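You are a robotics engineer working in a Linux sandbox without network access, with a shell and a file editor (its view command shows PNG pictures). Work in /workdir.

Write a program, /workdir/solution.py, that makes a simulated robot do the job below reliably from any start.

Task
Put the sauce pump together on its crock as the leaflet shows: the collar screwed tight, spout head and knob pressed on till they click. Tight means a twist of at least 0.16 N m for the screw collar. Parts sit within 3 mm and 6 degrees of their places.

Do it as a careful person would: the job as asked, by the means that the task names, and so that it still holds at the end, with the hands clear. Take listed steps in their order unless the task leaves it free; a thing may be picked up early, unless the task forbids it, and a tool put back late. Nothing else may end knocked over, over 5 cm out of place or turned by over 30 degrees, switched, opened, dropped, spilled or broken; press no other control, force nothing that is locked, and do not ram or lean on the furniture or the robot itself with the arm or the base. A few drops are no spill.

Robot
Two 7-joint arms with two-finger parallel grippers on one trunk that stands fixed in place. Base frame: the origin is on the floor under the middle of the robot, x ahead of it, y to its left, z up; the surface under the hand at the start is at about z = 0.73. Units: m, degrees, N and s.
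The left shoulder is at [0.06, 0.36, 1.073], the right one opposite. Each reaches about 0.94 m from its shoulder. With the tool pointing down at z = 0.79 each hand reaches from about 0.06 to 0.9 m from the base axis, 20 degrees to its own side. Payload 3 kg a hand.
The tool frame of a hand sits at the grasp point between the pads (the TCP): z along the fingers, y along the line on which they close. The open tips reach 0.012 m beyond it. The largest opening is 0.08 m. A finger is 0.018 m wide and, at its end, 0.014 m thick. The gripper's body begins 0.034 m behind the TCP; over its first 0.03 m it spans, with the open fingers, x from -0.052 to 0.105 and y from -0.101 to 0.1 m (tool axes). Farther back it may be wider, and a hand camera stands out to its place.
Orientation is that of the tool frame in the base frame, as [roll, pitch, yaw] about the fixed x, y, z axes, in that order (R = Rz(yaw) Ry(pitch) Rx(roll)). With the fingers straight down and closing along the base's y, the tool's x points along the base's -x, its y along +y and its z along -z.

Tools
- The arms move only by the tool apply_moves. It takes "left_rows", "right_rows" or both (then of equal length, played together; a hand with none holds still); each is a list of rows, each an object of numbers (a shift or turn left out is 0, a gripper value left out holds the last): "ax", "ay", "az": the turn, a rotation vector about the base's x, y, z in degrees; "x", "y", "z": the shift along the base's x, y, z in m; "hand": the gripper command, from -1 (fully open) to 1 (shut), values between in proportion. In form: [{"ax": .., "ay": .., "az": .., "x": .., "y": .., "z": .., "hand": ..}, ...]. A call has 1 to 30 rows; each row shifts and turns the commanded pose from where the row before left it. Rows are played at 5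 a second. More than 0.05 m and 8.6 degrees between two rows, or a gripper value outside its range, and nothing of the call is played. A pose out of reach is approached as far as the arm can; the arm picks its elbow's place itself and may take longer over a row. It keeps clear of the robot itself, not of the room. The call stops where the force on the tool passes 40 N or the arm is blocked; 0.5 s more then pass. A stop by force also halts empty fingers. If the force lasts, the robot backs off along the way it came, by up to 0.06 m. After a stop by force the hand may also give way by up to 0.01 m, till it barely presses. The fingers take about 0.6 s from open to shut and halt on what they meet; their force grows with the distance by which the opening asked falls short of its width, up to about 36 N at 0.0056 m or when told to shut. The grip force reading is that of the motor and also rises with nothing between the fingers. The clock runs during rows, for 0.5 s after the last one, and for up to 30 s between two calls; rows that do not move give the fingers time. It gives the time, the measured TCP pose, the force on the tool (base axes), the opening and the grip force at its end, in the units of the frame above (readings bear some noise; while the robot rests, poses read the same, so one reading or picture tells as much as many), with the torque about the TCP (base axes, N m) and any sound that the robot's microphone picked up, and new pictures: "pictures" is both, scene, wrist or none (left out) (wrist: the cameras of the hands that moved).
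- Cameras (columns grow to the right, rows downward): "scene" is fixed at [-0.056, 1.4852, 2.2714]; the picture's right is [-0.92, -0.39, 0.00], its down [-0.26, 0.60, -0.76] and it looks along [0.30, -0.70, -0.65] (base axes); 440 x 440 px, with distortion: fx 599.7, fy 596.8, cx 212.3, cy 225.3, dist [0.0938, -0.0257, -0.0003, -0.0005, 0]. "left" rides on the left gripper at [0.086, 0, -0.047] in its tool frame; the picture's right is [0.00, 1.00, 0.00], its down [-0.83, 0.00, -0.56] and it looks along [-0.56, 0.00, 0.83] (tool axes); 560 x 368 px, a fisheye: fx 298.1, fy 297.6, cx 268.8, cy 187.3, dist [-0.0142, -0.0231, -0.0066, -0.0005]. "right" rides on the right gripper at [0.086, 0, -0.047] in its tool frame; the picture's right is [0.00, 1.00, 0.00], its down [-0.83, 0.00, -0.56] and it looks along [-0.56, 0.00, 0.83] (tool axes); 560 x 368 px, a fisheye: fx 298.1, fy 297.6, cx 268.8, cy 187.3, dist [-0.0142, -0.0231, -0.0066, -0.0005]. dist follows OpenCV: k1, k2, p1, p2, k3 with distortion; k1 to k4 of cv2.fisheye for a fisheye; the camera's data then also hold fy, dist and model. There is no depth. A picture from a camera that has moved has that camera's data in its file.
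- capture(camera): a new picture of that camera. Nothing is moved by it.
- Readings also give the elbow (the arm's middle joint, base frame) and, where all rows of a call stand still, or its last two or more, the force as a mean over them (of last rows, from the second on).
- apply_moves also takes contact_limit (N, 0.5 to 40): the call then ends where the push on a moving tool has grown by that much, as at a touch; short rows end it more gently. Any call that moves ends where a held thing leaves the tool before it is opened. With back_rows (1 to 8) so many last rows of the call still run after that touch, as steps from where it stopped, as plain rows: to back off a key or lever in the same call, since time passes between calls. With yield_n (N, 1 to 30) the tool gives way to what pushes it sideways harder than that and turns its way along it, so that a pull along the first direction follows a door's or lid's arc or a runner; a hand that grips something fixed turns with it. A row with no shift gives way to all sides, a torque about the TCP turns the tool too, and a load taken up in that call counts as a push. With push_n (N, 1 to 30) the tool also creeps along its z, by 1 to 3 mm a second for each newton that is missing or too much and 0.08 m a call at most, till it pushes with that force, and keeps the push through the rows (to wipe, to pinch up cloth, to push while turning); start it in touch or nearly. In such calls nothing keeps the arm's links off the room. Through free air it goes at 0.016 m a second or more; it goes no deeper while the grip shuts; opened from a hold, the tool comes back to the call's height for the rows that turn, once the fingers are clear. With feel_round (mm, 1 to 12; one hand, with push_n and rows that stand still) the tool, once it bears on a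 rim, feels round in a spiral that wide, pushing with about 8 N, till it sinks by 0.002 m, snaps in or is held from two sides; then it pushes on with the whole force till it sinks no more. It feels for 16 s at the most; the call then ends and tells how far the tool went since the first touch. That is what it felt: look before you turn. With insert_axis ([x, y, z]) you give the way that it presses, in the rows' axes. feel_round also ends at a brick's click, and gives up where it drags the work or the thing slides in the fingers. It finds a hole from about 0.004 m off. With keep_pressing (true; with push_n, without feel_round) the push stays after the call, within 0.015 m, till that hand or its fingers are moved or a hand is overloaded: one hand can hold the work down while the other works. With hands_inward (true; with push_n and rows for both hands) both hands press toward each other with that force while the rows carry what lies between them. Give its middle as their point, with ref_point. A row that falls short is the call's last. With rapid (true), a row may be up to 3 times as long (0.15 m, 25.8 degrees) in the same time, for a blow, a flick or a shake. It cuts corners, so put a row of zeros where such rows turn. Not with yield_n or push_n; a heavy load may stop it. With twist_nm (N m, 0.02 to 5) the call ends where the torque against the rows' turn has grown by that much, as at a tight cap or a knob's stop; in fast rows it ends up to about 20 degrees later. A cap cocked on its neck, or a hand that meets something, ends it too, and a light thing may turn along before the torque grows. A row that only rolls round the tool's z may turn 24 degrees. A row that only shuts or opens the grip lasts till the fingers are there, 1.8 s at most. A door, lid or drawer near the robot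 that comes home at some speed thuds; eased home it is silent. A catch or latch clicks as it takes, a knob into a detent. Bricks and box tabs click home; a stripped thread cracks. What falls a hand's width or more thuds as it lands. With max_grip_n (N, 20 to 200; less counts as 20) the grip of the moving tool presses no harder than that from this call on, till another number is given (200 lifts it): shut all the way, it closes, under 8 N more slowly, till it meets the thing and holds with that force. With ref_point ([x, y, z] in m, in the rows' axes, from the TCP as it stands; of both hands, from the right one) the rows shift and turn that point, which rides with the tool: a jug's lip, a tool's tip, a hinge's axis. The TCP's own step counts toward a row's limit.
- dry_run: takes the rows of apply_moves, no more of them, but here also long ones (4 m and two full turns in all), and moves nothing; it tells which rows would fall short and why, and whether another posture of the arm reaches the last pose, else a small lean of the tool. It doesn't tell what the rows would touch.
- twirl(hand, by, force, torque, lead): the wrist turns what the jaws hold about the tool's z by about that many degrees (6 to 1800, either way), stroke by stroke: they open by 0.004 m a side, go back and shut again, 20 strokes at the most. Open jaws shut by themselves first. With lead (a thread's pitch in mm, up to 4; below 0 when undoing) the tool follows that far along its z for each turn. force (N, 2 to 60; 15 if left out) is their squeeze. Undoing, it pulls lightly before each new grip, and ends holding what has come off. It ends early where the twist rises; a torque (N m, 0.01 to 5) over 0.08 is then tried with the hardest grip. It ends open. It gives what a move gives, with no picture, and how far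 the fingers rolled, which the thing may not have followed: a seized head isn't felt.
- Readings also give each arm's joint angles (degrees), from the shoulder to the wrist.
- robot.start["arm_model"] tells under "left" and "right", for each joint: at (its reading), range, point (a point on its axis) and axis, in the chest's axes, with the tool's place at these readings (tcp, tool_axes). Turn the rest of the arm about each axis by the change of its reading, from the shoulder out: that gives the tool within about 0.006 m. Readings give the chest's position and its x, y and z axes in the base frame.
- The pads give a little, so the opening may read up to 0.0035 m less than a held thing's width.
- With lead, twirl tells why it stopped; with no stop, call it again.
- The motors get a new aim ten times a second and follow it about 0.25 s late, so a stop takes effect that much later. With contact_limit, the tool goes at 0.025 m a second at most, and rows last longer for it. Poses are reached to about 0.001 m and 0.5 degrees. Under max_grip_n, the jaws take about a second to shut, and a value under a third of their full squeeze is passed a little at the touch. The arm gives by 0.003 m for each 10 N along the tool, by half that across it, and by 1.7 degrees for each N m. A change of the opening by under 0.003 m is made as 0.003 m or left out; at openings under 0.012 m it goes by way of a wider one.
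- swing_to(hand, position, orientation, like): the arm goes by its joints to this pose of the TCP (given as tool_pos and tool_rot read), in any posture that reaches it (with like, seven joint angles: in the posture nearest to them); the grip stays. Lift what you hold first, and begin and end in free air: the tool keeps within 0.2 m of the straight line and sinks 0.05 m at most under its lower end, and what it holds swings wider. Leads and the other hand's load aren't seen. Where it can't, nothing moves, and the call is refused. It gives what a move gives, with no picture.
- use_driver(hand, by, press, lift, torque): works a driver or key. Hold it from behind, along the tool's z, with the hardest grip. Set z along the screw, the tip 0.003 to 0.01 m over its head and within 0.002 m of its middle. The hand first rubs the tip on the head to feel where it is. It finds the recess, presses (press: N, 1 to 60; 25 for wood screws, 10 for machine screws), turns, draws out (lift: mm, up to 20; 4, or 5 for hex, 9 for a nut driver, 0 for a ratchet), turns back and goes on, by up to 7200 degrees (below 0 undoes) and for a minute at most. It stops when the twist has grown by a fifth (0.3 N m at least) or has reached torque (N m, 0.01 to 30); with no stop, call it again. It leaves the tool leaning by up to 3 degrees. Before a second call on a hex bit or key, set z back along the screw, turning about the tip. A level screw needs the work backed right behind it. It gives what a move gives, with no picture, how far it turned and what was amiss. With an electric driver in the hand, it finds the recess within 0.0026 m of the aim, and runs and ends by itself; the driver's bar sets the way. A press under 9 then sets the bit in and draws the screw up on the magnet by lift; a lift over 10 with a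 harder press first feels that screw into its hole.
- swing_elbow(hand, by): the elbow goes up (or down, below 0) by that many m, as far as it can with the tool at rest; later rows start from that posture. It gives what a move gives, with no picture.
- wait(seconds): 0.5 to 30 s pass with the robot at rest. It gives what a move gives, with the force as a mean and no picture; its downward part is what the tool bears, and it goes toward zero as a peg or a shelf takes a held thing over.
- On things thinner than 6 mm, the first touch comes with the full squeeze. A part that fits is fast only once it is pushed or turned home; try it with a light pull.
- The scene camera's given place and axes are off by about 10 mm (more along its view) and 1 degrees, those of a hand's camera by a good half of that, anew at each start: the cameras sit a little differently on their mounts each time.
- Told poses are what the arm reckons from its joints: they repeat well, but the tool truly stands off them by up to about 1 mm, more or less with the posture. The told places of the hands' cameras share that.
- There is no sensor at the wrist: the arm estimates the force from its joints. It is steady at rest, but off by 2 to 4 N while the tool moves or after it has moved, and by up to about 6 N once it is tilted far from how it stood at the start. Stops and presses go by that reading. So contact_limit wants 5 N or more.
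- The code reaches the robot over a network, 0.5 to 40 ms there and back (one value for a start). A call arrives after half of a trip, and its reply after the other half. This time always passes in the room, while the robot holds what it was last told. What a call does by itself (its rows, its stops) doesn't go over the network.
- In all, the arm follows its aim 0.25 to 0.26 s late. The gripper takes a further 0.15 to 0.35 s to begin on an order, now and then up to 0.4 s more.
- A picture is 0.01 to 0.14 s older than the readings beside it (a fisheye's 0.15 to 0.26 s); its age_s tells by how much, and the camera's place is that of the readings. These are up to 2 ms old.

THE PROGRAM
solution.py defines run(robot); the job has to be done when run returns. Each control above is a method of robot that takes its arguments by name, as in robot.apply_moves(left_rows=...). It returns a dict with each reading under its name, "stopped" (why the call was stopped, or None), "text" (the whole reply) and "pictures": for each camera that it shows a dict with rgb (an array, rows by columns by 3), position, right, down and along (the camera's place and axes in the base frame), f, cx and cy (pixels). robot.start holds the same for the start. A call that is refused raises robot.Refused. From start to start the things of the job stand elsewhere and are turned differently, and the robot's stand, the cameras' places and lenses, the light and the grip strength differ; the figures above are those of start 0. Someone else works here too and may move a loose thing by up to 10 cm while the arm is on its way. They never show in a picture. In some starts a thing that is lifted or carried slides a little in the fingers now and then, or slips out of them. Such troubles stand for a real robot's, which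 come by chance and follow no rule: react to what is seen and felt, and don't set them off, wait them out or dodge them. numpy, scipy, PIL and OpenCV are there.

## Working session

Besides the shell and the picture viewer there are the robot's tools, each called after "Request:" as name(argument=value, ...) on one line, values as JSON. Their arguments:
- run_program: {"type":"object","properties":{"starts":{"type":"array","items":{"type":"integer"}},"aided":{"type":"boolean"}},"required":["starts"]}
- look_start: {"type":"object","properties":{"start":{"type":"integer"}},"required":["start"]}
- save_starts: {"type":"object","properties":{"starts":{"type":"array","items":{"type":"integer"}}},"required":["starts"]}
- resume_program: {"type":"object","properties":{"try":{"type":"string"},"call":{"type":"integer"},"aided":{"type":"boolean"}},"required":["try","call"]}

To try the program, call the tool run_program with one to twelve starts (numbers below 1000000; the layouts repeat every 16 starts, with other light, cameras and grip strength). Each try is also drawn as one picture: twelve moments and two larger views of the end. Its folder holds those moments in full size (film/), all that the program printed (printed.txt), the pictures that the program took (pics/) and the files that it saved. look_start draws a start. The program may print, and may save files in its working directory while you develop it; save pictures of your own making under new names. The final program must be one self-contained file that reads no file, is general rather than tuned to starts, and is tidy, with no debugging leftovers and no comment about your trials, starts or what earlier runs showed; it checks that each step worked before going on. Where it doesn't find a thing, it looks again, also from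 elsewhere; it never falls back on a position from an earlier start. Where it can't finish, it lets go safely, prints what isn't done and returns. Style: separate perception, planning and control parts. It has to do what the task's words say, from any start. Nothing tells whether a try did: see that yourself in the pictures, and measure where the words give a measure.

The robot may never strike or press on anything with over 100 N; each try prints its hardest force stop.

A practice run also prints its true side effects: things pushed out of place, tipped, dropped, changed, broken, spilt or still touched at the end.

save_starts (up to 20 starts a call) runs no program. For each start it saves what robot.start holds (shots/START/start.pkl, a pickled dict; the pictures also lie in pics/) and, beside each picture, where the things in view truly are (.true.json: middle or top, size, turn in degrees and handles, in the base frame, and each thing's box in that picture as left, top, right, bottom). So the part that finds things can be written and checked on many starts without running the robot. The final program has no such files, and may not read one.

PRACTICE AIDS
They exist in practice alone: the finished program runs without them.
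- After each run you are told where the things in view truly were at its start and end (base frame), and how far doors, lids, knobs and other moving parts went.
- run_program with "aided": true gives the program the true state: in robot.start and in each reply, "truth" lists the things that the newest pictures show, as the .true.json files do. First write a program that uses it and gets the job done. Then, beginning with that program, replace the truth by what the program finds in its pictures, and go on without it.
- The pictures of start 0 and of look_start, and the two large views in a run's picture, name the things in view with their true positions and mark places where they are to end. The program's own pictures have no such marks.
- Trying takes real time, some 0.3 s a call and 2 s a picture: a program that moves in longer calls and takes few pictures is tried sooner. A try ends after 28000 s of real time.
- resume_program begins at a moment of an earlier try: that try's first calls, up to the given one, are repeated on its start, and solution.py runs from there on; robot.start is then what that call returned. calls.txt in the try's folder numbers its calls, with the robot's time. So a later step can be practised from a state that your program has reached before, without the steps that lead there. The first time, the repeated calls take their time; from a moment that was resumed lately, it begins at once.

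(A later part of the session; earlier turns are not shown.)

```bash
cd /workdir; ls; ls src dev; wc -l src/*; cat build.sh; cat dev/brief.sh; cat dev/ed.py
```

```text
__pycache__
build.sh
dev
pics
runs
shots
solution.py
src
start0
view
dev:
base.py
brief.sh
cal.py
cam.py
chk.py
dims.py
e1.py
e10.py
e11.py
e12.py
e13.py
e2.py
e3.py
e4.py
e5.py
e6.py
e7.py
e8.py
e9.py
ed.py
handov.py
lay.py
lib.py
meas.py
mont.py
q.py
sheet.py
sv.py
t1.py
t10.py
t11.py
t12.py
t13.py
t14.py
t15.py
t16.py
t17.py
t18.py
t19.py
t2.py
t20.py
t21.py
t22.py
t23.py
t24.py
t25.py
t26.py
t27.py
t28.py
t29.py
t3.py
t30.py
t31.py
t32.py
t33.py
t34.py
t4.py
t5.py
t6.py
t7.py
t8.py
t9.py
table.py

src:
a_head.py
b_shapes.py
c_perc.py
d_find.py
e_plan.py
f_ctrl.py
y_dev.py
   37 src/a_head.py
  215 src/b_shapes.py
  280 src/c_perc.py
  337 src/d_find.py
  394 src/e_plan.py
  588 src/f_ctrl.py
   57 src/y_dev.py
 1908 total
#!/bin/bash
# usage: build.sh dev|final
cd /workdir
if [ "$1" = final ]; then cat src/[a-x]_*.py | grep -v '# DEV$' > solution.py; else cat src/[a-y]_*.py > solution.py; fi
python -m py_compile solution.py && wc -l solution.py
#!/bin/bash
# short report of runs
for d in "$@"; do echo "== $d"; grep -h "bore\|stroke.*[0-9] [0-9-]* [0-9-]*$\|True 0\|twist\|seated\|snap \|SETB\|MOVED\|ADOPT\|UNRE\|SLIP\|ADJUST\|TRUTH\|short.*True\|TAKE.*\[\|Trace\|stopped\|thud\|crack" $d/trace.txt | grep -v "seated 0.[5-9]. dz -\?0" | cut -c1-${W:-170}; done
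def sub(f,a,b):
    f='/workdir/src/'+f; s=open(f).read(); assert s.count(a)==1,(f,a,s.count(a)); open(f,'w').write(s.replace(a,b))
def between(f,a,b,new):
    f='/workdir/src/'+f; s=open(f).read(); assert s.count(a)==1,(a,s.count(a)); i=s.index(a); j=s.index(b,i) if b else len(s); open(f,'w').write(s[:i]+new+s[j:])
```

```bash
cd /workdir; cat src/a_head.py src/b_shapes.py src/c_perc.py
```

```text
"""Puts the sauce pump together on its crock.

The file has four parts: the shapes of the pump's parts, perception (finding and measuring them in
the wrist pictures), planning (grasps that are in reach and clear of other things) and control
(arm motions and the assembly steps). Units are metres, degrees and newtons, in the base frame.
"""
import copy
import itertools
from dataclasses import dataclass, field, replace
from functools import cached_property
from operator import itemgetter

import cv2
import numpy as np
from scipy import ndimage
from scipy.spatial.transform import Rotation

TABLE = 0.73
UP = np.array([0.0, 0.0, 1.0])


def turn(axis, degrees):
    return Rotation.from_euler(axis, degrees, degrees=True).as_matrix()


def unit(v):
    return v / (np.linalg.norm(v, axis=-1, keepdims=True) + 1e-12)


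def heading(v):
    return float(np.degrees(np.arctan2(v[1], v[0])))


def wrap(degrees):
    return (degrees + 180.0) % 360.0 - 180.0


# ======================================================================================
# Shapes of the parts, each in its own frame: z along its axis, from its underside
# ======================================================================================

@dataclass(frozen=True)
class Shape:
    """A body of revolution, with an optional dome or spout (along x)."""
    name: str
    tubes: tuple = ()       # (inner radius, outer radius, bottom, top)
    dome: tuple = None      # ellipsoid: (radius, height of the middle, half height)
    spout: tuple = ()       # pipes: (radius, start, end)
    tint: tuple = (-0.08, 0.14)     # range of how much redder than the table it looks
    shade: float = 0.0      # how much lighter than the table it looks from afar, as a logarithm
    play: float = 0.001     # how far off the middle of the part below it can sit in the pump
    fallen: tuple = None    # on its side: (lean from upright, height of its underside's middle)
    marks: tuple = None     # (points, tangents) of edges that stand in for the outline

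    @property
    def hull(self):
        """Cylinders (radius, bottom, top) that together enclose the body of revolution."""
        pieces = [tube[1:] for tube in self.tubes]
        if self.dome:
            radius, middle, half = self.dome
            pieces.append((radius, middle - half, middle + half))
        return pieces

    @property
    def radius(self):
        return max(piece[0] for piece in self.hull)

    @property
    def height(self):
        return max(piece[2] for piece in self.hull)

    def hides(self, eye, points, skin=0.0004):
        """Tells for each point whether the tubes lie between it and the eye."""
        ray = eye - points
        a = ray[:, 0] ** 2 + ray[:, 1] ** 2 + 1e-12
        b = points[:, 0] * ray[:, 0] + points[:, 1] * ray[:, 1]
        c = points[:, 0] ** 2 + points[:, 1] ** 2
        rise = np.where(np.abs(ray[:, 2]) < 1e-9, 1e-9, ray[:, 2])
        hidden = np.zeros(len(points), bool)
        for inner, outer, bottom, top in self.tubes:
            t0, t1 = (bottom + skin - points[:, 2]) / rise, (top - skin - points[:, 2]) / rise
            square = b * b - a * (c - (outer - skin) ** 2)
            root = np.sqrt(np.maximum(square, 0.0))
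            enter = np.maximum(np.maximum(np.minimum(t0, t1), (-b - root) / a), 0.0)
            leave = np.minimum(np.minimum(np.maximum(t0, t1), (-b + root) / a), 1.0)
            widest = np.maximum(c + enter * (2 * b + a * enter), c + leave * (2 * b + a * leave))
            hidden |= (square > 0) & (leave > enter) & ((inner == 0) | (widest > (inner + skin) ** 2))
        return hidden

    def outline(self, eye, step, round_only=False):
        """Points and tangents of the edges seen from the eye, about a step apart."""
        if self.marks:
            self.__dict__['_ids'] = np.zeros(len(self.marks[0]), int)  # DEV
            return self.marks
        curves = []
        for inner, outer, bottom, top in self.tubes:
            rims = [(outer, bottom), (outer, top)] + [(inner, bottom), (inner, top)] * (inner > 0)
            curves += [_circle(z * UP, np.diag([r, r, 0.0])[:2], step) for r, z in rims if self._is_rim(r, z)]
            curves += _flanks(bottom * UP, top * UP, outer, eye, step)
        if self.dome:
            curves.append(_dome_edge(*self.dome, eye, step))
        for radius, start, end in () if round_only else self.spout:
            curves += _flanks(np.array(start), np.array(end), radius, eye, step)
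        self.__dict__['_ids'] = np.concatenate([np.full(len(c[0]), i) for i, c in enumerate(curves)])  # DEV
        points, tangents = (np.concatenate(column) for column in zip(*curves))
        seen = ~self.hides(eye, points)
        self.__dict__['_ids'] = self._ids[seen]  # DEV
        return points[seen], tangents[seen]

    def _is_rim(self, r, z, near=0.0003):
        """Tells whether the profile has an outward corner at this radius and height."""
        if self.dome and abs(z - self.dome[1]) < near:
            return False
        corners = itertools.product((r - near, r + near), (z - near, z + near))
        return sum(any(a < x < b and c < y < d for a, b, c, d in self.tubes) for x, y in corners) == 1


def _circle(centre, axes, step):
    count = int(np.clip(2 * np.pi * np.linalg.norm(axes[0]) / step, 8, 120))
    angle = np.linspace(0, 2 * np.pi, count, endpoint=False)
    cos, sin = np.cos(angle)[:, None], np.sin(angle)[:, None]
    return centre + cos * axes[0] + sin * axes[1], unit(cos * axes[1] - sin * axes[0])


def ring(middle, radius, normal):
    first = unit(np.cross(normal, [0.6, 0.64, 0.48]))
    return _circle(middle, radius * np.array([first, np.cross(normal, first)]), 0.004)[0]


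def _flanks(start, end, radius, eye, step):
    """The two straight silhouette lines of a cylinder."""
    along = unit(end - start)
    across = eye - start - along * np.dot(eye - start, along)
    distance = max(np.linalg.norm(across), 1e-6)
    seen_length = np.linalg.norm(end - start) * distance / np.linalg.norm(eye - (start + end) / 2)
    count = int(round(seen_length / step)) if distance > 1.2 * radius else 0
    cos = min(radius / distance, 1.0)
    spine = start + (end - start) * ((np.arange(count) + 0.5) / max(count, 1))[:, None]
    front, side = across / distance, np.cross(along, across / distance)
    return [(spine + radius * (cos * front + sign * np.sqrt(1 - cos ** 2) * side), np.tile(along, (count, 1)))
            for sign in (-1, 1)]


def _dome_edge(radius, middle, half, eye, step):
    scale = np.array([radius, radius, half])
    sight = (eye - middle * UP) / scale
    distance = np.linalg.norm(sight)
    first = unit(np.cross(sight, UP + 1e-4))
    axes = np.array([first, np.cross(sight / distance, first)]) * np.sqrt(1 - distance ** -2) * scale
    return _circle(middle * UP + sight / distance ** 2 * scale, axes, step)


CROCK = Shape("crock", tubes=((0.047, 0.053, 0.008, 0.105), (0.0, 0.053, 0.0045, 0.008)), tint=(0.08, 0.35))
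LID = Shape("lid", tubes=((0.017, 0.0538, 0.0082, 0.0092), (0.017, 0.020, 0.0092, 0.0275),
                          (0.043, 0.0455, 0.0, 0.0082)), shade=-0.5, play=0.0017)
BARREL = Shape("barrel", tubes=((0.0136, 0.016, 0.001, 0.1118), (0.0136, 0.0195, 0.1118, 0.113),
                                (0.0136, 0.016, 0.113, 0.127)), tint=(-0.04, 0.20), shade=-0.25, fallen=(88.2, 0.016))
BALL = Shape("ball", dome=(0.009, 0.009, 0.009))
SPRING = Shape("spring", tubes=((0.0108, 0.0125, 0.0, 0.060),), shade=-0.15, fallen=(90.0, 0.0125))
PLUNGER = Shape("plunger", tubes=((0.0, 0.0125, 0.0015, 0.015), (0.0, 0.006, 0.015, 0.076),
                                  (0.0, 0.0044, 0.076, 0.088)), shade=-0.3, play=0.0014, fallen=(96.5, 0.0145))
COLLAR = Shape("collar", tubes=((0.0063, 0.0247, 0.0013, 0.0348),), shade=-1.2, play=0.0007)
HEAD = Shape("spout head", tubes=((0.0, 0.017, 0.0, 0.026), (0.0, 0.0045, 0.026, 0.034)), shade=0.2,
             spout=((0.004, (0.019, 0.0, 0.0192), (0.072, 0.0, 0.0192)), (0.004, (0.0725, 0.0, 0.0175), (0.078, 0.0, 0.0085))))
KNOB = Shape("knob", tubes=((0.0, 0.0195, 0.0, 0.014),), dome=(0.0195, 0.014, 0.006), tint=(0.15, 0.80), shade=-0.6)
SHAPES = (COLLAR, KNOB, BARREL, LID, HEAD, PLUNGER, SPRING, BALL)    # the most distinct first


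@dataclass(eq=False)
class Body:
    """A part at a pose."""
    shape: Shape
    pos: np.ndarray
    rot: np.ndarray = field(default_factory=lambda: np.eye(3))

    @property
    def axis(self):
        return self.rot[:, 2]

    @property
    def lean(self):
        return float(np.degrees(np.arccos(np.clip(self.axis[2], -1.0, 1.0))))

    @property
    def lies(self):
        return self.lean > 60

    @property
    def middle(self):
        return self.at(self.shape.height / 2)

    @property
    def top(self):
        return max(max(start[2], end[2]) + radius * np.hypot(*unit(end - start)[:2])
                   for start, end, radius in self.cylinders())

    @property
    def heading(self):
        """Where the spout points, or the top end of a part that lies."""
        return heading(self.axis if self.lies else self.rot[:, 0])

    def at(self, height):
        return self.pos + height * self.axis

    def local(self, points):
        return (points - self.pos) @ self.rot

    def outline(self, eye, step, round_only=False):
        points, tangents = self.shape.outline(self.local(eye), step, round_only)
        return self.pos + points @ self.rot.T, tangents @ self.rot.T

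    def hides(self, eye, points):
        return self.shape.hides(self.local(eye), self.local(points))

    def shifted(self, shift):
        return Body(self.shape, self.pos + shift, self.rot)

    def spun(self, degrees):
        return self.turned(turn("z", degrees), self.middle)

    def turned(self, rotation, pivot):
        return Body(self.shape, pivot + rotation @ (self.pos - pivot), rotation @ self.rot)

    def cylinders(self):
        """Cylinders (start, end, radius) that together enclose the body."""
        return ([(self.at(bottom), self.at(top), radius) for radius, bottom, top in self.shape.hull]
                + [(self.pos + self.rot @ start, self.pos + self.rot @ end, radius) for radius, start, end in self.shape.spout])

    def contains(self, points, margin):
        inside = np.zeros(points.shape[:-1], bool)
        for start, end, radius in self.cylinders():
            length, offsets = np.linalg.norm(end - start), points - (start + end) / 2
            along = offsets @ (end - start) / length
            inside |= (np.abs(along) < length / 2 + margin) & ((offsets ** 2).sum(-1) - along ** 2 < (radius + margin) ** 2)
        return inside

    def beads(self):
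        """Discs (middle, radius, normal) strung along the axis and the spout, to stand in for the volume."""
        return [(middle, radius, unit(end - start)) for start, end, radius in self.cylinders()
                for middle in np.linspace(start, end, 2 + int(np.linalg.norm(end - start) / 0.004))]

    def surface(self):
        """Points on the body's outside, a few millimetres apart."""
        return np.concatenate([ring(*bead) for bead in self.beads()])


def on_table(shape, place, degrees=0.0, lying=False):
    """A part that stands or lies with its middle over a place."""
    lean, lift = shape.fallen if lying else (0.0, 0.0)
    body = Body(shape, (TABLE + lift) * UP, turn("ZY", [degrees, lean]))
    return body.shifted((place - body.middle) * [1, 1, 0])

# ======================================================================================
# Perception
# ======================================================================================

PAD_MIDDLE = np.array([0.0, 0.0, 0.005])


def finger_boxes(opening):
    """The two fingers as boxes ((x0, x1), (y0, y1), (z0, z1)) in the tool frame."""
    half = opening / 2
    sizes = ((0.009, 0.015, -0.010, 0.012), (0.010, 0.022, -0.020, -0.010), (0.011, 0.027, -0.034, -0.020))
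    return [((-x, x), (sign * half, sign * (half + thick)), (z0, z1))
            for sign in (-1, 1) for x, thick, z0, z1 in sizes]


@dataclass
class Mount:
    """How a wrist camera truly sits: shift and turn (radians) from its told place, in its own axes."""
    error: np.ndarray = field(default_factory=lambda: np.zeros(6))
    spread: np.ndarray = field(default_factory=lambda: np.array([0.005] * 3 + [0.015] * 3))
    table_hue: np.ndarray = None


class View:
    """One wrist picture, with its camera and the edge field that the shapes are matched against."""

    def __init__(self, picture, mount, tool_pos, tool_rot, opening, load=None):
        self.mount, self.tool_pos, self.tool_rot, self.opening, self.load = mount, tool_pos, tool_rot, opening, load
        self.told_eye = np.array(picture["position"], float)
        self.told_axes = Rotation.from_matrix([picture[k] for k in ("right", "down", "along")]).as_matrix()
        self.focal = np.array([picture["f"], picture["fy"]], np.float32)
        self.centre = np.array([picture["cx"], picture["cy"]], np.float32)
        self.lens = [float(k) for k in picture["dist"]]
        self.rgb = cv2.GaussianBlur(np.asarray(picture["rgb"], np.float32), (0, 0), 0.8)
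        self.tone, self.light = np.sqrt(self.rgb + 4), np.log(self.rgb.mean(2) + 8)
        red, green, blue = np.log(cv2.GaussianBlur(self.rgb, (0, 0), 0.8) + 8).transpose(2, 0, 1)
        self.hue = np.dstack([green - (red + blue) / 2, red - blue])
        gx, gy = (cv2.Scharr(self.tone, -1, *order) / 32 for order in ((1, 0), (0, 1)))
        xx, yy, xy = (cv2.GaussianBlur(p.sum(2), (0, 0), 0.6) for p in (gx * gx, gy * gy, gx * gy))
        self.faint = max(0.10, 2.5 * float(np.sqrt(np.percentile(xx + yy, 30))))
        self.directions = np.dstack([xx - yy, 2 * xy]) / (xx + yy + self.faint ** 2)[..., None]
        self.update()

    def update(self):
        """Takes over the mount's present calibration."""
        self.eye = self.told_eye + self.mount.error[:3] @ self.told_axes
        self.axes = Rotation.from_rotvec(self.mount.error[3:]).as_matrix().T @ self.told_axes
        rows, columns = np.indices(self.rgb.shape[:2])
        usable = (np.hypot(columns - self.centre[0], rows - self.centre[1]) < 280) & (rows < 335)
        usable = np.pad(usable[2:-2, 2:-2], 2).astype(np.uint8)
        margin = 0.001 + self.mount.spread[:3].max()
        for box in finger_boxes(self.opening):
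            corners = itertools.product(*[(min(side) - margin, max(side) + margin) for side in box])
            self.blank(usable, self.tool_pos + np.array(list(corners)) @ self.tool_rot.T)
        self.usable = usable * cv2.erode(self.clear_of([self.load] if self.load else []), np.ones((5, 5)))

    @cached_property
    def green(self):
        """A mask of the pixels that have the table's colour."""
        alike = (np.abs(self.hue - self.mount.table_hue) < [0.04, 0.08]).all(2)
        return (alike & (self.light > np.median(self.light) - 0.8)).astype(np.uint8)

    @cached_property
    def table_light(self):
        return np.median(self.light[self.green > 0] if self.green.any() else self.light)

    def blank(self, mask, points):
        cv2.fillConvexPoly(mask, cv2.convexHull(np.round(self.project(points)).astype(np.int32)), 0)

    def clear_of(self, bodies):
        """A mask of the pixels that none of the bodies covers."""
        mask = np.ones(self.rgb.shape[:2], np.uint8)
        for start, end, radius in itertools.chain.from_iterable(body.cylinders() for body in bodies):
            self.blank(mask, np.vstack([ring(middle, radius, unit(end - start)) for middle in np.linspace(start, end, 4)]))
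        return mask

    def project(self, points):
        q = (points - self.eye.astype(points.dtype)) @ self.axes.T.astype(points.dtype)
        r = np.hypot(q[..., 0], q[..., 1]) + 1e-9
        angle = np.minimum(np.arctan2(r, q[..., 2]), 1.3)
        a2, (k1, k2, k3, k4) = angle * angle, self.lens
        scale = angle * (1 + a2 * (k1 + a2 * (k2 + a2 * (k3 + a2 * k4)))) / r
        return q[..., :2] * scale[..., None] * self.focal + self.centre

    def rays(self, pixels):
        flat = cv2.fisheye.undistortPoints(((pixels - self.centre) / self.focal)[None], np.eye(3), np.array(self.lens))[0]
        return unit(np.insert(flat, 2, 1.0, axis=1)) @ self.axes

    def unmasked(self):
        """The same view with the fingers and what they hold left in."""
        view = copy.copy(self)
        view.usable = np.pad(np.ones_like(self.usable)[2:-2, 2:-2], 2)
        return view

    def slopes(self, points, normals):
        """How many pixels each point moves along its normal for a metre along each of the base's axes."""
        pixels = self.project(points)
        return np.stack([((self.project(points + 1e-5 * e) - pixels) * normals).sum(1) / 1e-5 for e in np.eye(3)], 1)

    def edges_of(self, body, pixels_apart, round_only=False, hiders=()):
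        """The body's visible edge points, with their pixels and their normals in the picture."""
        step = pixels_apart * np.linalg.norm(body.middle - self.eye) / self.focal[0]
        points, tangents = body.outline(self.eye, step, round_only)
        self._ids = body.shape._ids  # DEV
        for other in hiders:
            if other is not body:
                seen = ~other.hides(self.eye, points)
                points, tangents = points[seen], tangents[seen]
                self._ids = self._ids[seen]  # DEV
        pixels = self.project(points)
        along = unit(self.project(points + 1e-4 * tangents) - pixels)
        return points, pixels, along[:, ::-1] * [1, -1]

    def field(self, covered=()):
        """Edge directions and a weight for each pixel, without those that the given bodies cover."""
        usable = self.usable * self.clear_of(covered)
        return np.dstack([self.directions, np.ones_like(usable)]) * usable[..., None]


def sample(image, pixels, mode=cv2.INTER_LINEAR):
    """The image's values at an array of pixels with two leading dimensions; zero outside."""
    return cv2.remap(image, np.ascontiguousarray(pixels, np.float32), None, mode)


def votes(body, views, fields, shifts, pixels_apart=3, round_only=False, hiders=()):
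    """Per view and shift of the body: the edge points that the picture bears out, and those it can judge."""
    agreeing, judged = np.zeros((2, len(views), len(shifts)))
    for i, (view, edge_field) in enumerate(zip(views, fields)):
        points, _, normals = view.edges_of(body, pixels_apart, round_only, hiders)
        if len(points):
            seen = sample(edge_field, view.project((points + shifts[:, None]).astype(np.float32)))
            agreeing[i] = seen[..., 0] @ (normals[:, 0] ** 2 - normals[:, 1] ** 2)
            agreeing[i] += seen[..., 1] @ (2 * normals.prod(1))
            judged[i] = 0.92 * seen[..., 2].sum(1) + 0.08 * len(points)
    return agreeing, judged


def match(body, views, fields=None, shifts=np.zeros((1, 3)), **options):
    """For each shift of the body, how well its edges agree with the pictures (0 to 1)."""
    agreeing, judged = votes(body, views, fields or [view.field() for view in views], shifts, **options)
    return agreeing.sum(0) / (judged.sum(0) + 1)


def scan(body, views, fields, area, slack=0.0, round_only=False, cell=0.003, tile=20):
    """Tries the body all over an area ((x0, x1), (y0, y1)); gives the best places with their scores."""
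    body = body.shifted(-body.middle * [1, 1, 0])
    xs, ys = (np.arange(low, high, cell) for low, high in area)
    agreeing, judged = np.zeros((2, len(views), len(xs), len(ys)))
    for i, j in itertools.product(range(0, len(xs), tile), range(0, len(ys), tile)):
        grid = np.stack(np.meshgrid(xs[i:i + tile], ys[j:j + tile], 0.0, indexing="ij"), -1)[:, :, 0]
        middle = grid.mean((0, 1))
        counts = votes(body.shifted(middle), views, fields, grid.reshape(-1, 3) - middle, 6, round_only)
        for total, count in zip((agreeing, judged), counts):
            total[:, i:i + tile, j:j + tile] = count.reshape(len(views), *grid.shape[:2])
    if slack:
        width = 1 + 2 * round(slack / cell)
        agreeing = ndimage.uniform_filter(ndimage.maximum_filter(agreeing, (1, width, width)), (1, width, width))
    score = agreeing.sum(0) / (judged.sum(0) + 1)
    peaks = np.argwhere(score == ndimage.maximum_filter(score, 7))
    peaks = sorted(peaks, key=lambda peak: -score[tuple(peak)])[:16]
    return [(score[i, j], body.shifted([xs[i], ys[j], 0.0])) for i, j in peaks]


def edge_offsets(view, body, reach, hiders):
    """Searches across the body's edges for the picture's; gives the points, normals and offsets found."""
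    points, pixels, normals = view.edges_of(body, 3, hiders=hiders)
    if not len(points):
        return points, normals, np.zeros(0), 0
    steps = np.arange(-reach - 0.5, reach + 0.6, 0.25)
    lines = pixels[:, None] + steps[:, None] * normals[:, None]
    across, along = 0.6 * normals[:, None], 0.6 * normals[:, None, ::-1] * [1, -1]

    def change(offset):
        ahead, behind = (sample(view.tone, lines + s * offset, cv2.INTER_CUBIC) for s in (1, -1))
        return np.linalg.norm(ahead - behind, axis=2) / 1.2

    slope, skew = change(across), change(along)
    before, here, after = slope[:, :-2], slope[:, 1:-1], slope[:, 2:]
    merit = (here >= before) * (here > after) * (here > view.faint) * (here > 1.5 * skew[:, 1:-1])
    merit = merit * np.sqrt(here) * np.exp(-0.7 * (steps[1:-1] / reach) ** 2)
    pick = (np.arange(len(points)), merit.argmax(1))
    bend = before[pick] - 2 * here[pick] + after[pick] - 1e-9
    offsets = steps[1:-1][pick[1]] + 0.125 * (before[pick] - after[pick]) / bend
    judged = sample(view.usable, lines, cv2.INTER_NEAREST).min(1) > 0
    found = judged & (merit[pick] > 0)
    view._ids = view._ids[found]  # DEV
    return points[found], normals[found], offsets[found], judged.sum()


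def quality(body, views, hiders=()):
    """The share of the body's visible edges that lie sharply on edges of the pictures."""
    results = [edge_offsets(view, body, 2, hiders) for view in views]
    return sum(np.exp(-(r[2] / 1.1) ** 2).sum() for r in results) / (sum(r[3] for r in results) + 10)


def colouring(body, views, hiders=()):
    """How much redder and how much lighter than the table the body looks."""
    values = []
    for view in views:
        points = np.array([middle for middle, _, _ in body.beads()])
        points = points[~np.any([other.hides(view.eye, points) for other in hiders if other is not body]
                                + [np.zeros(len(points), bool)], 0)]
        if len(points):
            pixels = view.project(points)[None]
            seen = sample(view.usable, pixels, cv2.INTER_NEAREST) > 0
            redder = sample(view.hue, pixels)[seen][:, 1] - view.mount.table_hue[1]
            values.extend(zip(redder, sample(view.light, pixels)[seen] - view.table_light))
    return np.median(values, 0) if values else np.zeros(2)


@dataclass
class Unknown:
    """A body to be fitted, with how far it may shift and turn (radians) along the given axes."""
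    body: Body
    spread: np.ndarray
    axes: np.ndarray = field(default_factory=lambda: np.eye(3))
    pivot: np.ndarray = None


def resting(body, lift=0.0003):
    """A body that may slide and spin on its support."""
    spin = 0.3 if body.shape.spout or body.lies else 1e-4
    return Unknown(body, np.array([0.02, 0.02, lift, 1e-4, 1e-4, spin]))


def fit(unknowns, views, reaches, hiders=(), calibrate=False):
    """Moves the bodies, and on request the cameras' mounts, till the edges lie on the pictures'."""
    mounts = list({id(view.mount): view.mount for view in views}.values()) if calibrate else []
    spread = np.concatenate([u.spread for u in unknowns] + [m.spread for m in mounts])
    hiders = [u.body for u in unknowns] + list(hiders)
    pivots = [u.body.pos.copy() if u.pivot is None else u.pivot.copy() for u in unknowns]
    moved = np.zeros(len(spread))
    for reach in reaches:
        blocks, offsets = [], []
        for view, (i, unknown) in itertools.product(views, enumerate(unknowns)):
            points, normals, found, _ = edge_offsets(view, unknown.body, reach, hiders)
            slope = view.slopes(points, normals)
            block = np.zeros((len(points), len(spread)))
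            block[:, 6 * i:6 * i + 6] = np.hstack([slope @ unknown.axes,
                                                   np.cross(points - pivots[i], slope) @ unknown.axes])
            for j, mount in enumerate(mounts, len(unknowns)):
                if mount is view.mount:
                    block[:, 6 * j:6 * j + 6] = -np.hstack([slope @ view.axes.T,
                                                            np.cross(points - view.eye, slope) @ view.axes.T])
            blocks.append(block)
            offsets.append(found)
        jacobian, offsets = np.vstack(blocks), np.concatenate(offsets)
        step = np.zeros(len(spread))
        for _ in range(4):
            weight = 0.5 / (1 + ((offsets - jacobian @ step) / max(0.5, reach / 3)) ** 2)
            information = (jacobian.T * weight) @ jacobian + np.diag(spread ** -2)
            step = np.linalg.solve(information, (jacobian.T * weight) @ offsets - moved / spread ** 2)
        moved += step
        for unknown, pivot, change in zip(unknowns, pivots, step.reshape(-1, 6)):
            shift, rotation = unknown.axes @ change[:3], Rotation.from_rotvec(unknown.axes @ change[3:]).as_matrix()
            after = unknown.body.turned(rotation, pivot).shifted(shift)
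            unknown.body.pos, unknown.body.rot = after.pos, after.rot
            pivot += shift
        for mount, change in zip(mounts, step.reshape(-1, 6)[len(unknowns):]):
            mount.error = mount.error + change
        for view in views if calibrate else ():
            view.update()
    return np.sqrt(np.diag(np.linalg.inv(information))).reshape(-1, 6)


def table_grid(area, cell):
    return np.stack(np.meshgrid(*(np.arange(low, high, cell) for low, high in area), TABLE, indexing="ij"), -1)[:, :, 0]


def learn_table_hue(mount, views):
    """The table's colour as this camera sees it: the commonest in the middle of the work area."""
    grid, hues = table_grid(((0.5, 0.8), (-0.22, 0.22)), 0.006), []
    for view in views:
        if view.mount is mount:
            pixels = view.project(grid)
            fair = (sample(view.usable, pixels, cv2.INTER_NEAREST) > 0) & (sample(view.rgb, pixels).max(2) < 248)
            hues.append(sample(view.hue, pixels)[fair])
    mount.table_hue = np.median(np.vstack(hues), 0)
```

```bash
cd /workdir; cat src/d_find.py
```

```text
WORK_AREA = ((0.42, 0.94), (-0.44, 0.44))
WIDE_AREA = ((0.34, 1.00), (-0.56, 0.56))
CONE = Shape("cone", tubes=((0.017, 0.020, 0.015, 0.027), (0.053, 0.055, 0.0, 0.001)))
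PRESENT, CERTAIN = 0.40, 0.47


def likeness(body, views, others=()):
    """How much the pictures look like this body at this pose: about 0.3 where it isn't, 0.7 where it is."""
    low, high = body.shape.tint
    tint = colouring(body, views, others)[0]
    off_colour = max(low - tint, tint - high, 0.0)
    return (match(body, views, hiders=others)[0] + quality(body, views, others)) / 2 - 1.5 * off_colour


def columns(bodies):
    """Upright columns (x, y, radius, top) that stand on the table and together cover the bodies."""
    tops = {}
    for middle, radius, normal in itertools.chain.from_iterable(body.beads() for body in bodies):
        key = (round(middle[0], 3), round(middle[1], 3), radius)
        tops[key] = max(tops.get(key, 0.0), middle[2] + radius * np.hypot(*normal[:2]))
    return np.array([key + (top,) for key, top in tops.items()]).reshape(-1, 4)


def gap(points, solids):
    """How far each point is from the nearest of the columns; below zero inside."""
    aside = np.hypot(points[:, :1] - solids[:, 0], points[:, 1:2] - solids[:, 1]) - solids[:, 2]
    above = points[:, 2:] - solids[:, 3]
    outside = np.hypot(np.maximum(aside, 0.0), np.maximum(above, 0.0))
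    return (outside + np.minimum(np.maximum(aside, above), 0.0)).min(1, initial=1.0)


def bare_table(views, bodies, grid):
    """Tells for each point of a grid whether bare table shows there in a fair share of the pictures."""
    bare, seen = np.zeros((2,) + grid.shape[:2])
    for view in views:
        pixels = view.project(grid)
        visible = sample(view.usable * view.clear_of(bodies), pixels, cv2.INTER_NEAREST) > 0
        visible &= unit(view.eye - grid)[..., 2] > 0.45
        bare += visible & (sample(view.green, pixels, cv2.INTER_NEAREST) > 0)
        seen += visible
    return bare >= np.maximum(1, 0.4 * seen)


def oddness(body, views, others):
    """What speaks against a find apart from its edges and tint: a wrong shade, or no bare table round it."""
    around = ring(body.middle * [1, 1, 0] + TABLE * UP, body.shape.radius + 0.012, UP)
    bare = bare_table(views, others + [body], around[None]).mean()
    off_shade = abs(colouring(body, views, others)[1] - body.shape.shade)
    ODD.append((round(bare, 2), round(off_shade, 2)))  # DEV
    return max(off_shade - 0.3, 0.0) + max(0.4 - bare, 0.0)


def find_part(shape, views, others, area, lying=False):
    """The likeliest pose of a part that stands or lies on the table, with its likeness."""
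    fields, solids = [view.field(others) for view in views], columns(others)
    peaks = [peak for degrees in (range(0, 180, 5) if lying else [0])
             for peak in scan(on_table(shape, UP, degrees, lying), views, fields, area, round_only=True)]
    peaks = [body for _, body in sorted(peaks, key=itemgetter(0), reverse=True)[:16]]
    found = [(0.0, None)]
    if lying and shape is SPRING:    # alike at both ends: the one nearer to the robot counts as its top
        peaks = [body.spun(180 * (body.axis[0] > 0)) for body in peaks]
    elif lying:
        peaks += [body.spun(180) for body in peaks]
    for body in peaks:
        if shape.spout:
            body = max((body.spun(a) for a in range(0, 360, 5)),
                       key=lambda spun: match(spun, views, fields, pixels_apart=6)[0])
        if lying:
            body = body.shifted(best_shift(body, views, others, 0.015, 0.002))
        fit([resting(body)], views, (3, 2, 1.5), others)
        score = likeness(body, views, others)
        if shape is LID and measure_resting(Body(CONE, body.pos), views, others)[0] > score:
            continue
        if gap(body.middle[None], solids)[0] > 0.005:
            found.append((score - oddness(body, views, others), body))
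            ODD[-1] += (round(score, 2), round(found[-1][0], 2), body.middle[:2].round(2))  # DEV
    trace("cands", shape.name, lying, [round(float(s), 2) for s, _ in sorted(found, key=lambda f: -f[0])[:3]])  # DEV
    return max(found, key=itemgetter(0))


def best_shift(body, views, hiders, radius, cell=0.0015):
    """The level shift within a radius that brings the body's edges best onto the pictures'."""
    steps = np.arange(-radius, radius + cell / 2, cell)
    shifts = np.array([[x, y, 0.0] for x in steps for y in steps])
    score = match(body, views, None, shifts, pixels_apart=5, hiders=hiders)
    return shifts[np.argmax(score - 0.03 * np.linalg.norm(shifts, axis=1) / radius)]


def measure_resting(body, views, others):
    """A closer measurement of a part on the table that is about where it was, with its likeness."""
    body = body.shifted(best_shift(body, views, others, 0.009))
    fit([resting(body, 0.0005)], views, (4, 3, 2, 1.5), others)
    return likeness(body, views, others), body


def portrait(body, view):
    """The held part's edges just where this picture shows them, laid onto its surface."""
    view = view.unmasked()
    area = np.zeros_like(view.usable)
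    cv2.fillConvexPoly(area, cv2.convexHull(np.round(view.project(body.surface())).astype(np.int32)), 1)
    grey = view.tone.mean(2)
    gx, gy = ((cv2.Scharr(grey, -1, *order) * 10).astype(np.int16) for order in ((1, 0), (0, 1)))
    ridges = cv2.Canny(gx, gy, 400 * view.faint, 600 * view.faint, L2gradient=True) > 0
    rows, columns = np.nonzero(ridges & (cv2.dilate(area, np.ones((7, 7))) * view.usable > 0))
    rows, columns = (index[::1 + len(index) // 900] for index in (rows, columns))
    rays = view.rays(np.stack([columns, rows], 1).astype(float))
    steps = view.eye + np.arange(0.04, 0.23, 0.001)[:, None, None] * rays
    hits, near = body.contains(steps, 0.0006), (steps - view.tool_pos) @ view.tool_rot
    fingers = np.any([np.all((near > np.min(box, 1) - 0.0005) & (near < np.max(box, 1) + 0.0005), -1)
                      for box in finger_boxes(view.opening + 0.003)], 0)
    first = (hits | fingers).argmax(0), np.arange(len(rays))
    angle = np.arctan2(*view.directions[rows, columns].T[::-1]) / 2
    tangents = np.stack([-np.sin(angle), np.cos(angle)], 1) @ view.axes[:2]
    marks = body.local(steps[first][hits[first]]), (tangents @ body.rot)[hits[first]]
    points, normals, offsets, _ = edge_offsets(view, replace(body, shape=replace(body.shape, marks=marks)), 1, ())
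    slopes = view.slopes(points, normals)
    points = points + slopes * (offsets / (slopes ** 2).sum(1))[:, None]
    return replace(body.shape, marks=(body.local(points), unit(np.cross(slopes, points - view.eye)) @ body.rot))


def measure_held(body, looks, view):
    """Measures a part between the fingers, which may have slid or swung there, with the share of edges found."""
    view = view.unmasked()
    pads, edge_field = view.tool_pos + view.tool_rot @ PAD_MIDDLE, [view.field()]
    slides = np.array([[x, 0.0, z] for x in np.arange(-10, 11) for z in np.arange(-6, 21)]) / 1000
    tries = [(1.0, replace(body, shape=looks))]
    for swing in range(-30, 31, 2) if looks.tubes else [0]:
        swung = tries[0][1].turned(view.tool_rot @ turn("y", swing) @ view.tool_rot.T, pads)
        score = match(swung, [view], edge_field, slides @ view.tool_rot.T)
        score -= 5 * np.linalg.norm(slides, axis=1) + 0.003 * abs(swing)
        tries.append((score.max(), swung.shifted(view.tool_rot @ slides[score.argmax()])))
    results = []
    spread = [0.0005, 0.0002, 0.001, 0.002, 0.02, 0.03 if looks.spout else 1e-4]
    for _, found in sorted(tries, key=itemgetter(0), reverse=True)[:5]:
        found = found.shifted(0.0)
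        fit([Unknown(found, np.array(spread), view.tool_rot, pads)], [view], (2, 1.5, 1.5))
        score = quality(found, [view])
        doubt = min(30 * np.linalg.norm(found.pos - body.pos), 0.08)
        results.append((score - doubt, score, replace(found, shape=body.shape)))
    return max(results, key=itemgetter(0))[1:]


def find_label(crock, views, hiders, half_width=47.5):
    """The heading of the crock's dark label, and how clearly its side edges were seen."""
    angles = np.arange(0, 360, 0.5)
    normals = np.stack([np.cos(np.radians(angles)), np.sin(np.radians(angles)), 0 * angles], 1)
    heights = np.array([0.040, 0.044, 0.055, 0.072, 0.074, 0.026, 0.030, 0.084, 0.090])
    wall = crock.pos + (CROCK.radius + 0.0005) * normals + heights[:, None, None] * UP
    dark, steps, weights = np.zeros((3, len(angles)))
    for view in views:
        pixels = view.project(wall)
        seen = sample(view.usable, pixels, cv2.INTER_NEAREST) > 0
        for other in hiders:
            seen &= ~other.hides(view.eye, wall.reshape(-1, 3)).reshape(seen.shape)
        facing = (unit(view.eye - wall[2]) * normals).sum(1)
        weight = np.clip(facing - 0.15, 0.0, 0.3) / 0.3 * ndimage.minimum_filter1d(seen.all(0), 9, mode="wrap")
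        light = sample(view.light, pixels)
        darkness = np.clip(light[5:].mean(0) - light[:5].mean(0), -0.2, 1.2)
        dark += weight * darkness
        steps += weight * 8 * ndimage.gaussian_filter1d(darkness, 3, order=1, mode="wrap")
        weights += weight
    half = int(2 * half_width)
    cover = ndimage.uniform_filter1d((dark - 0.3 * weights) / (weights + 0.2), 2 * half + 1, mode="wrap")
    steps = steps / np.maximum(weights, 1.0)
    edges = np.roll(steps, half) - np.roll(steps, -half)
    near = np.abs(wrap(angles - angles[cover.argmax()])) < 15
    best = np.argmax(np.where(near, edges, -np.inf))
    return float(wrap(angles[best])), float(edges[best])


def bore_picture(barrel, view):
    """The brightness down the barrel, on a grid of half millimetres at its floor."""
    steps = np.arange(-40, 41) * 0.0005
    grid = barrel.at(0.012) + np.stack(np.meshgrid(steps, steps, 0.0), -1)[:, :, 0]
    return sample(view.light, view.project(grid))


def bore_change(before, after, slack=6):
    """How much two such pictures differ where they are laid best onto each other."""
    size = len(before) - 2 * slack
    inside = np.hypot(*(np.indices((size, size)) - size // 2)) < size / 2
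    middle = before[slack:-slack, slack:-slack]
    return min(np.std((after[i:i + size, j:j + size] - middle)[inside]) for i, j in np.ndindex(2 * slack + 1, 2 * slack + 1))


class Clutter:
    """Where the table isn't bare, apart from the pump's parts. Such things are taken to be low at
    their edges and to rise inward, like the leaflets."""
    AREA, CELL, EDGE_HEIGHT = ((0.30, 1.16), (-0.62, 0.62)), 0.004, 0.035

    def __init__(self, views, bodies):
        grid = table_grid(self.AREA, self.CELL)
        free = np.all([bare_table(views, bodies, grid + lift * UP) for lift in (0.0, 0.025)], 0)
        free = ndimage.binary_opening(free, iterations=2)
        free |= (gap(grid.reshape(-1, 3), columns(bodies)) < 0.016).reshape(free.shape)
        free |= ~ndimage.binary_opening(~free)
        self.room = ndimage.distance_transform_edt(free) * self.CELL
        free |= (np.cumsum(free, 0) == 0) & free.any(0)
        self.edge = (ndimage.distance_transform_edt(free) - ndimage.distance_transform_edt(~free)) * self.CELL

    def lookup(self, values, points):
        cells = (points[:, :2] - [low for low, _ in self.AREA]) / self.CELL
        return ndimage.map_coordinates(values, cells.T, order=1, mode="nearest")

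    def nearness(self, points):
        """How far the low points keep from the things, and how deep any point may lie in them."""
        edge, height = self.lookup(self.edge, points), points[:, 2] - TABLE
        depth = np.minimum(self.EDGE_HEIGHT - 1.5 * edge, 0.28) - height
        return edge[height < self.EDGE_HEIGHT].min(initial=1.0), depth[edge < 0].max(initial=0.0)


class Scene:
    """What is known of the table: the pump so far (crock first), the loose parts and the clutter."""

    def __init__(self):
        self.pump, self.loose, self.clutter = [], {}, None
        self.label, self.calibrated = 0.0, False

    def bodies(self, without=None):
        return [body for body in self.pump + list(self.loose.values()) if body.shape is not without]

    def fitted(self, shape):
        return next(body for body in self.pump if body.shape is shape)

    def has(self, shape):
        return any(body.shape is shape for body in self.pump)

    def whole_pump(self):
        """The round parts of the pump so far as one body."""
        crock = self.pump[0]
        tubes = [(inner, outer, bottom + body.pos[2] - crock.pos[2], top + body.pos[2] - crock.pos[2])
                 for body in self.pump for inner, outer, bottom, top in body.shape.tubes]
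        return Body(Shape("pump", tubes=tuple(tubes), tint=(-1.0, 1.0)), crock.pos)

    def calibrate(self, views, bodies, reaches):
        fit([resting(body) for body in bodies], views, reaches, calibrate=True)

    def first_calibration(self, views):
        """Finds the two most distinct parts with the cameras as told, and corrects the mounts by them."""
        mounts, landmarks = {id(view.mount): view.mount for view in views}.values(), []
        for mount in mounts:
            mount.error, mount.spread = Mount().error, Mount().spread
        for view in views:
            view.update()
        for shape in (CROCK, COLLAR):
            fields = [view.field(landmarks) for view in views]
            landmarks.append(scan(Body(shape, TABLE * UP), views, fields, WORK_AREA, slack=0.009)[0][1])
        self.calibrate(views, landmarks, (12, 10, 8, 6, 4, 3, 2))
        self.pump = landmarks[:1]
        for mount in mounts:
            mount.spread = np.array([0.001] * 3 + [0.004] * 3)
            learn_table_hue(mount, views)
        for view in views:
            view.update()

    def take_stock(self, views, shapes, area, handled=None):
        """Finds the pump and the given loose parts anew in pictures of the whole table; tells if it found all."""
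        self.loose = {}
        if not self.calibrated:
            self.first_calibration(views)
        pump_found = self.find_pump(views) > PRESENT
        for shape in (shape for shape in SHAPES if shape in shapes):
            score, body = find_part(shape, views, self.bodies(), area)
            if shape.fallen and self.calibrated and (score < CERTAIN or shape is handled):
                fallen = find_part(shape, views, self.bodies(), area, lying=True)
                score, body = fallen if fallen[0] > score else (score, body)
            if score > PRESENT:
                self.loose[shape] = body
                if not self.calibrated:
                    self.calibrate(views, self.bodies(), (4, 3, 2, 1.5))
        self.clutter = Clutter(views, self.bodies())
        self.label = find_label(self.pump[0], views, self.loose.values())[0]
        complete = pump_found and len(self.loose) == len(shapes)
        self.calibrated |= complete
        return complete

    def find_pump(self, views):
        """Searches the work area for the pump and measures it; tells its likeness."""
        whole = self.whole_pump()
        _, found = scan(whole, views, [view.field() for view in views], WORK_AREA)[0]
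        self.pump = [body.shifted(found.pos - whole.pos) for body in self.pump]
        return self.measure_pump(views)

    def measure_pump(self, views):
        """Measures the pump, which is about where it was, each part from the one below; tells its likeness."""
        hiders, whole = list(self.loose.values()), self.whole_pump()
        whole = whole.shifted(best_shift(whole, views, hiders, 0.009))
        fit([resting(whole, 0.0005)], views, (4, 3), hiders)
        score = likeness(whole, views, hiders)
        if score > PRESENT:
            self.pump = [body.shifted((whole.pos - body.pos) * [1, 1, 0]) for body in self.pump]
            for i, body in enumerate(self.pump):
                shift = self.off_centre(body, views, hiders + self.pump[:i] + self.pump[i + 1:])
                self.pump[i:] = [upper.shifted(shift) for upper in self.pump[i:]]
        return score

    @staticmethod
    def off_centre(body, views, hiders):
        """How far a part of the pump sits off the middle, within its play; also measures a spout's heading."""
        found = body.shifted(best_shift(body, views, hiders, body.shape.play, body.shape.play / 3))
        spread = [0.0005, 0.0005, 0.0002, 1e-4, 1e-4, 0.1 if body.shape.spout else 1e-4]
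        fit([Unknown(found, np.array(spread))], views, (3, 2, 1.5) if body.shape.spout else (1.5, 1.5), hiders)
        shift, body.rot = (found.pos - body.pos) * [1, 1, 0], found.rot
        return unit(shift) * min(np.linalg.norm(shift), body.shape.play)

    def measure_height(self, views):
        """Measures how high the pump's newest part sits, taking it to be centred; also tells its likeness."""
        body, others = self.pump[-1], self.bodies(without=self.pump[-1].shape)
        lifts = np.arange(-0.012, 0.0121, 0.0005)[:, None] * UP
        score = match(body, views, None, lifts, hiders=others) - 5 * np.abs(lifts[:, 2])
        found = body.shifted(lifts[score.argmax()])
        fit([Unknown(found, np.array([0.0005, 0.0005, 0.003, 1e-4, 1e-4, 1e-4]))], views, (2, 1.5), others)
        return found.pos[2], likeness(found, views, others)

    def measure_spout(self, views):
        """Measures the heading of the spout on the pump."""
        head, others, fields = self.fitted(HEAD), self.bodies(without=HEAD), [view.field() for view in views]
        found = max((head.spun(degrees) for degrees in range(0, 360, 3)),
                    key=lambda spun: match(spun, views, fields, pixels_apart=5, hiders=others)[0])
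        fit([Unknown(found, np.array([0.0005, 0.0005, 0.0005, 1e-4, 1e-4, 0.1]))], views, (3, 2, 1.5), others)
        head.rot = found.rot
        return head.heading

    def note_fitted(self, body, views, leeway):
        """Adds a part to the pump if the pictures show it there, at about its height; tells whether they do."""
        before, self.pump = self.pump, self.pump + [body]
        if self.measure_pump(views) > PRESENT:
            if body.shape.spout:
                self.measure_spout(views)
            height, score = self.measure_height(views)
            compare(f"  seated {score:.2f} dz {(height - body.pos[2]) * 1000:.1f}", self.pump[-1])  # DEV
            if score > CERTAIN and abs(height - body.pos[2]) < leeway:
                return True
        self.pump = before
        return False
```

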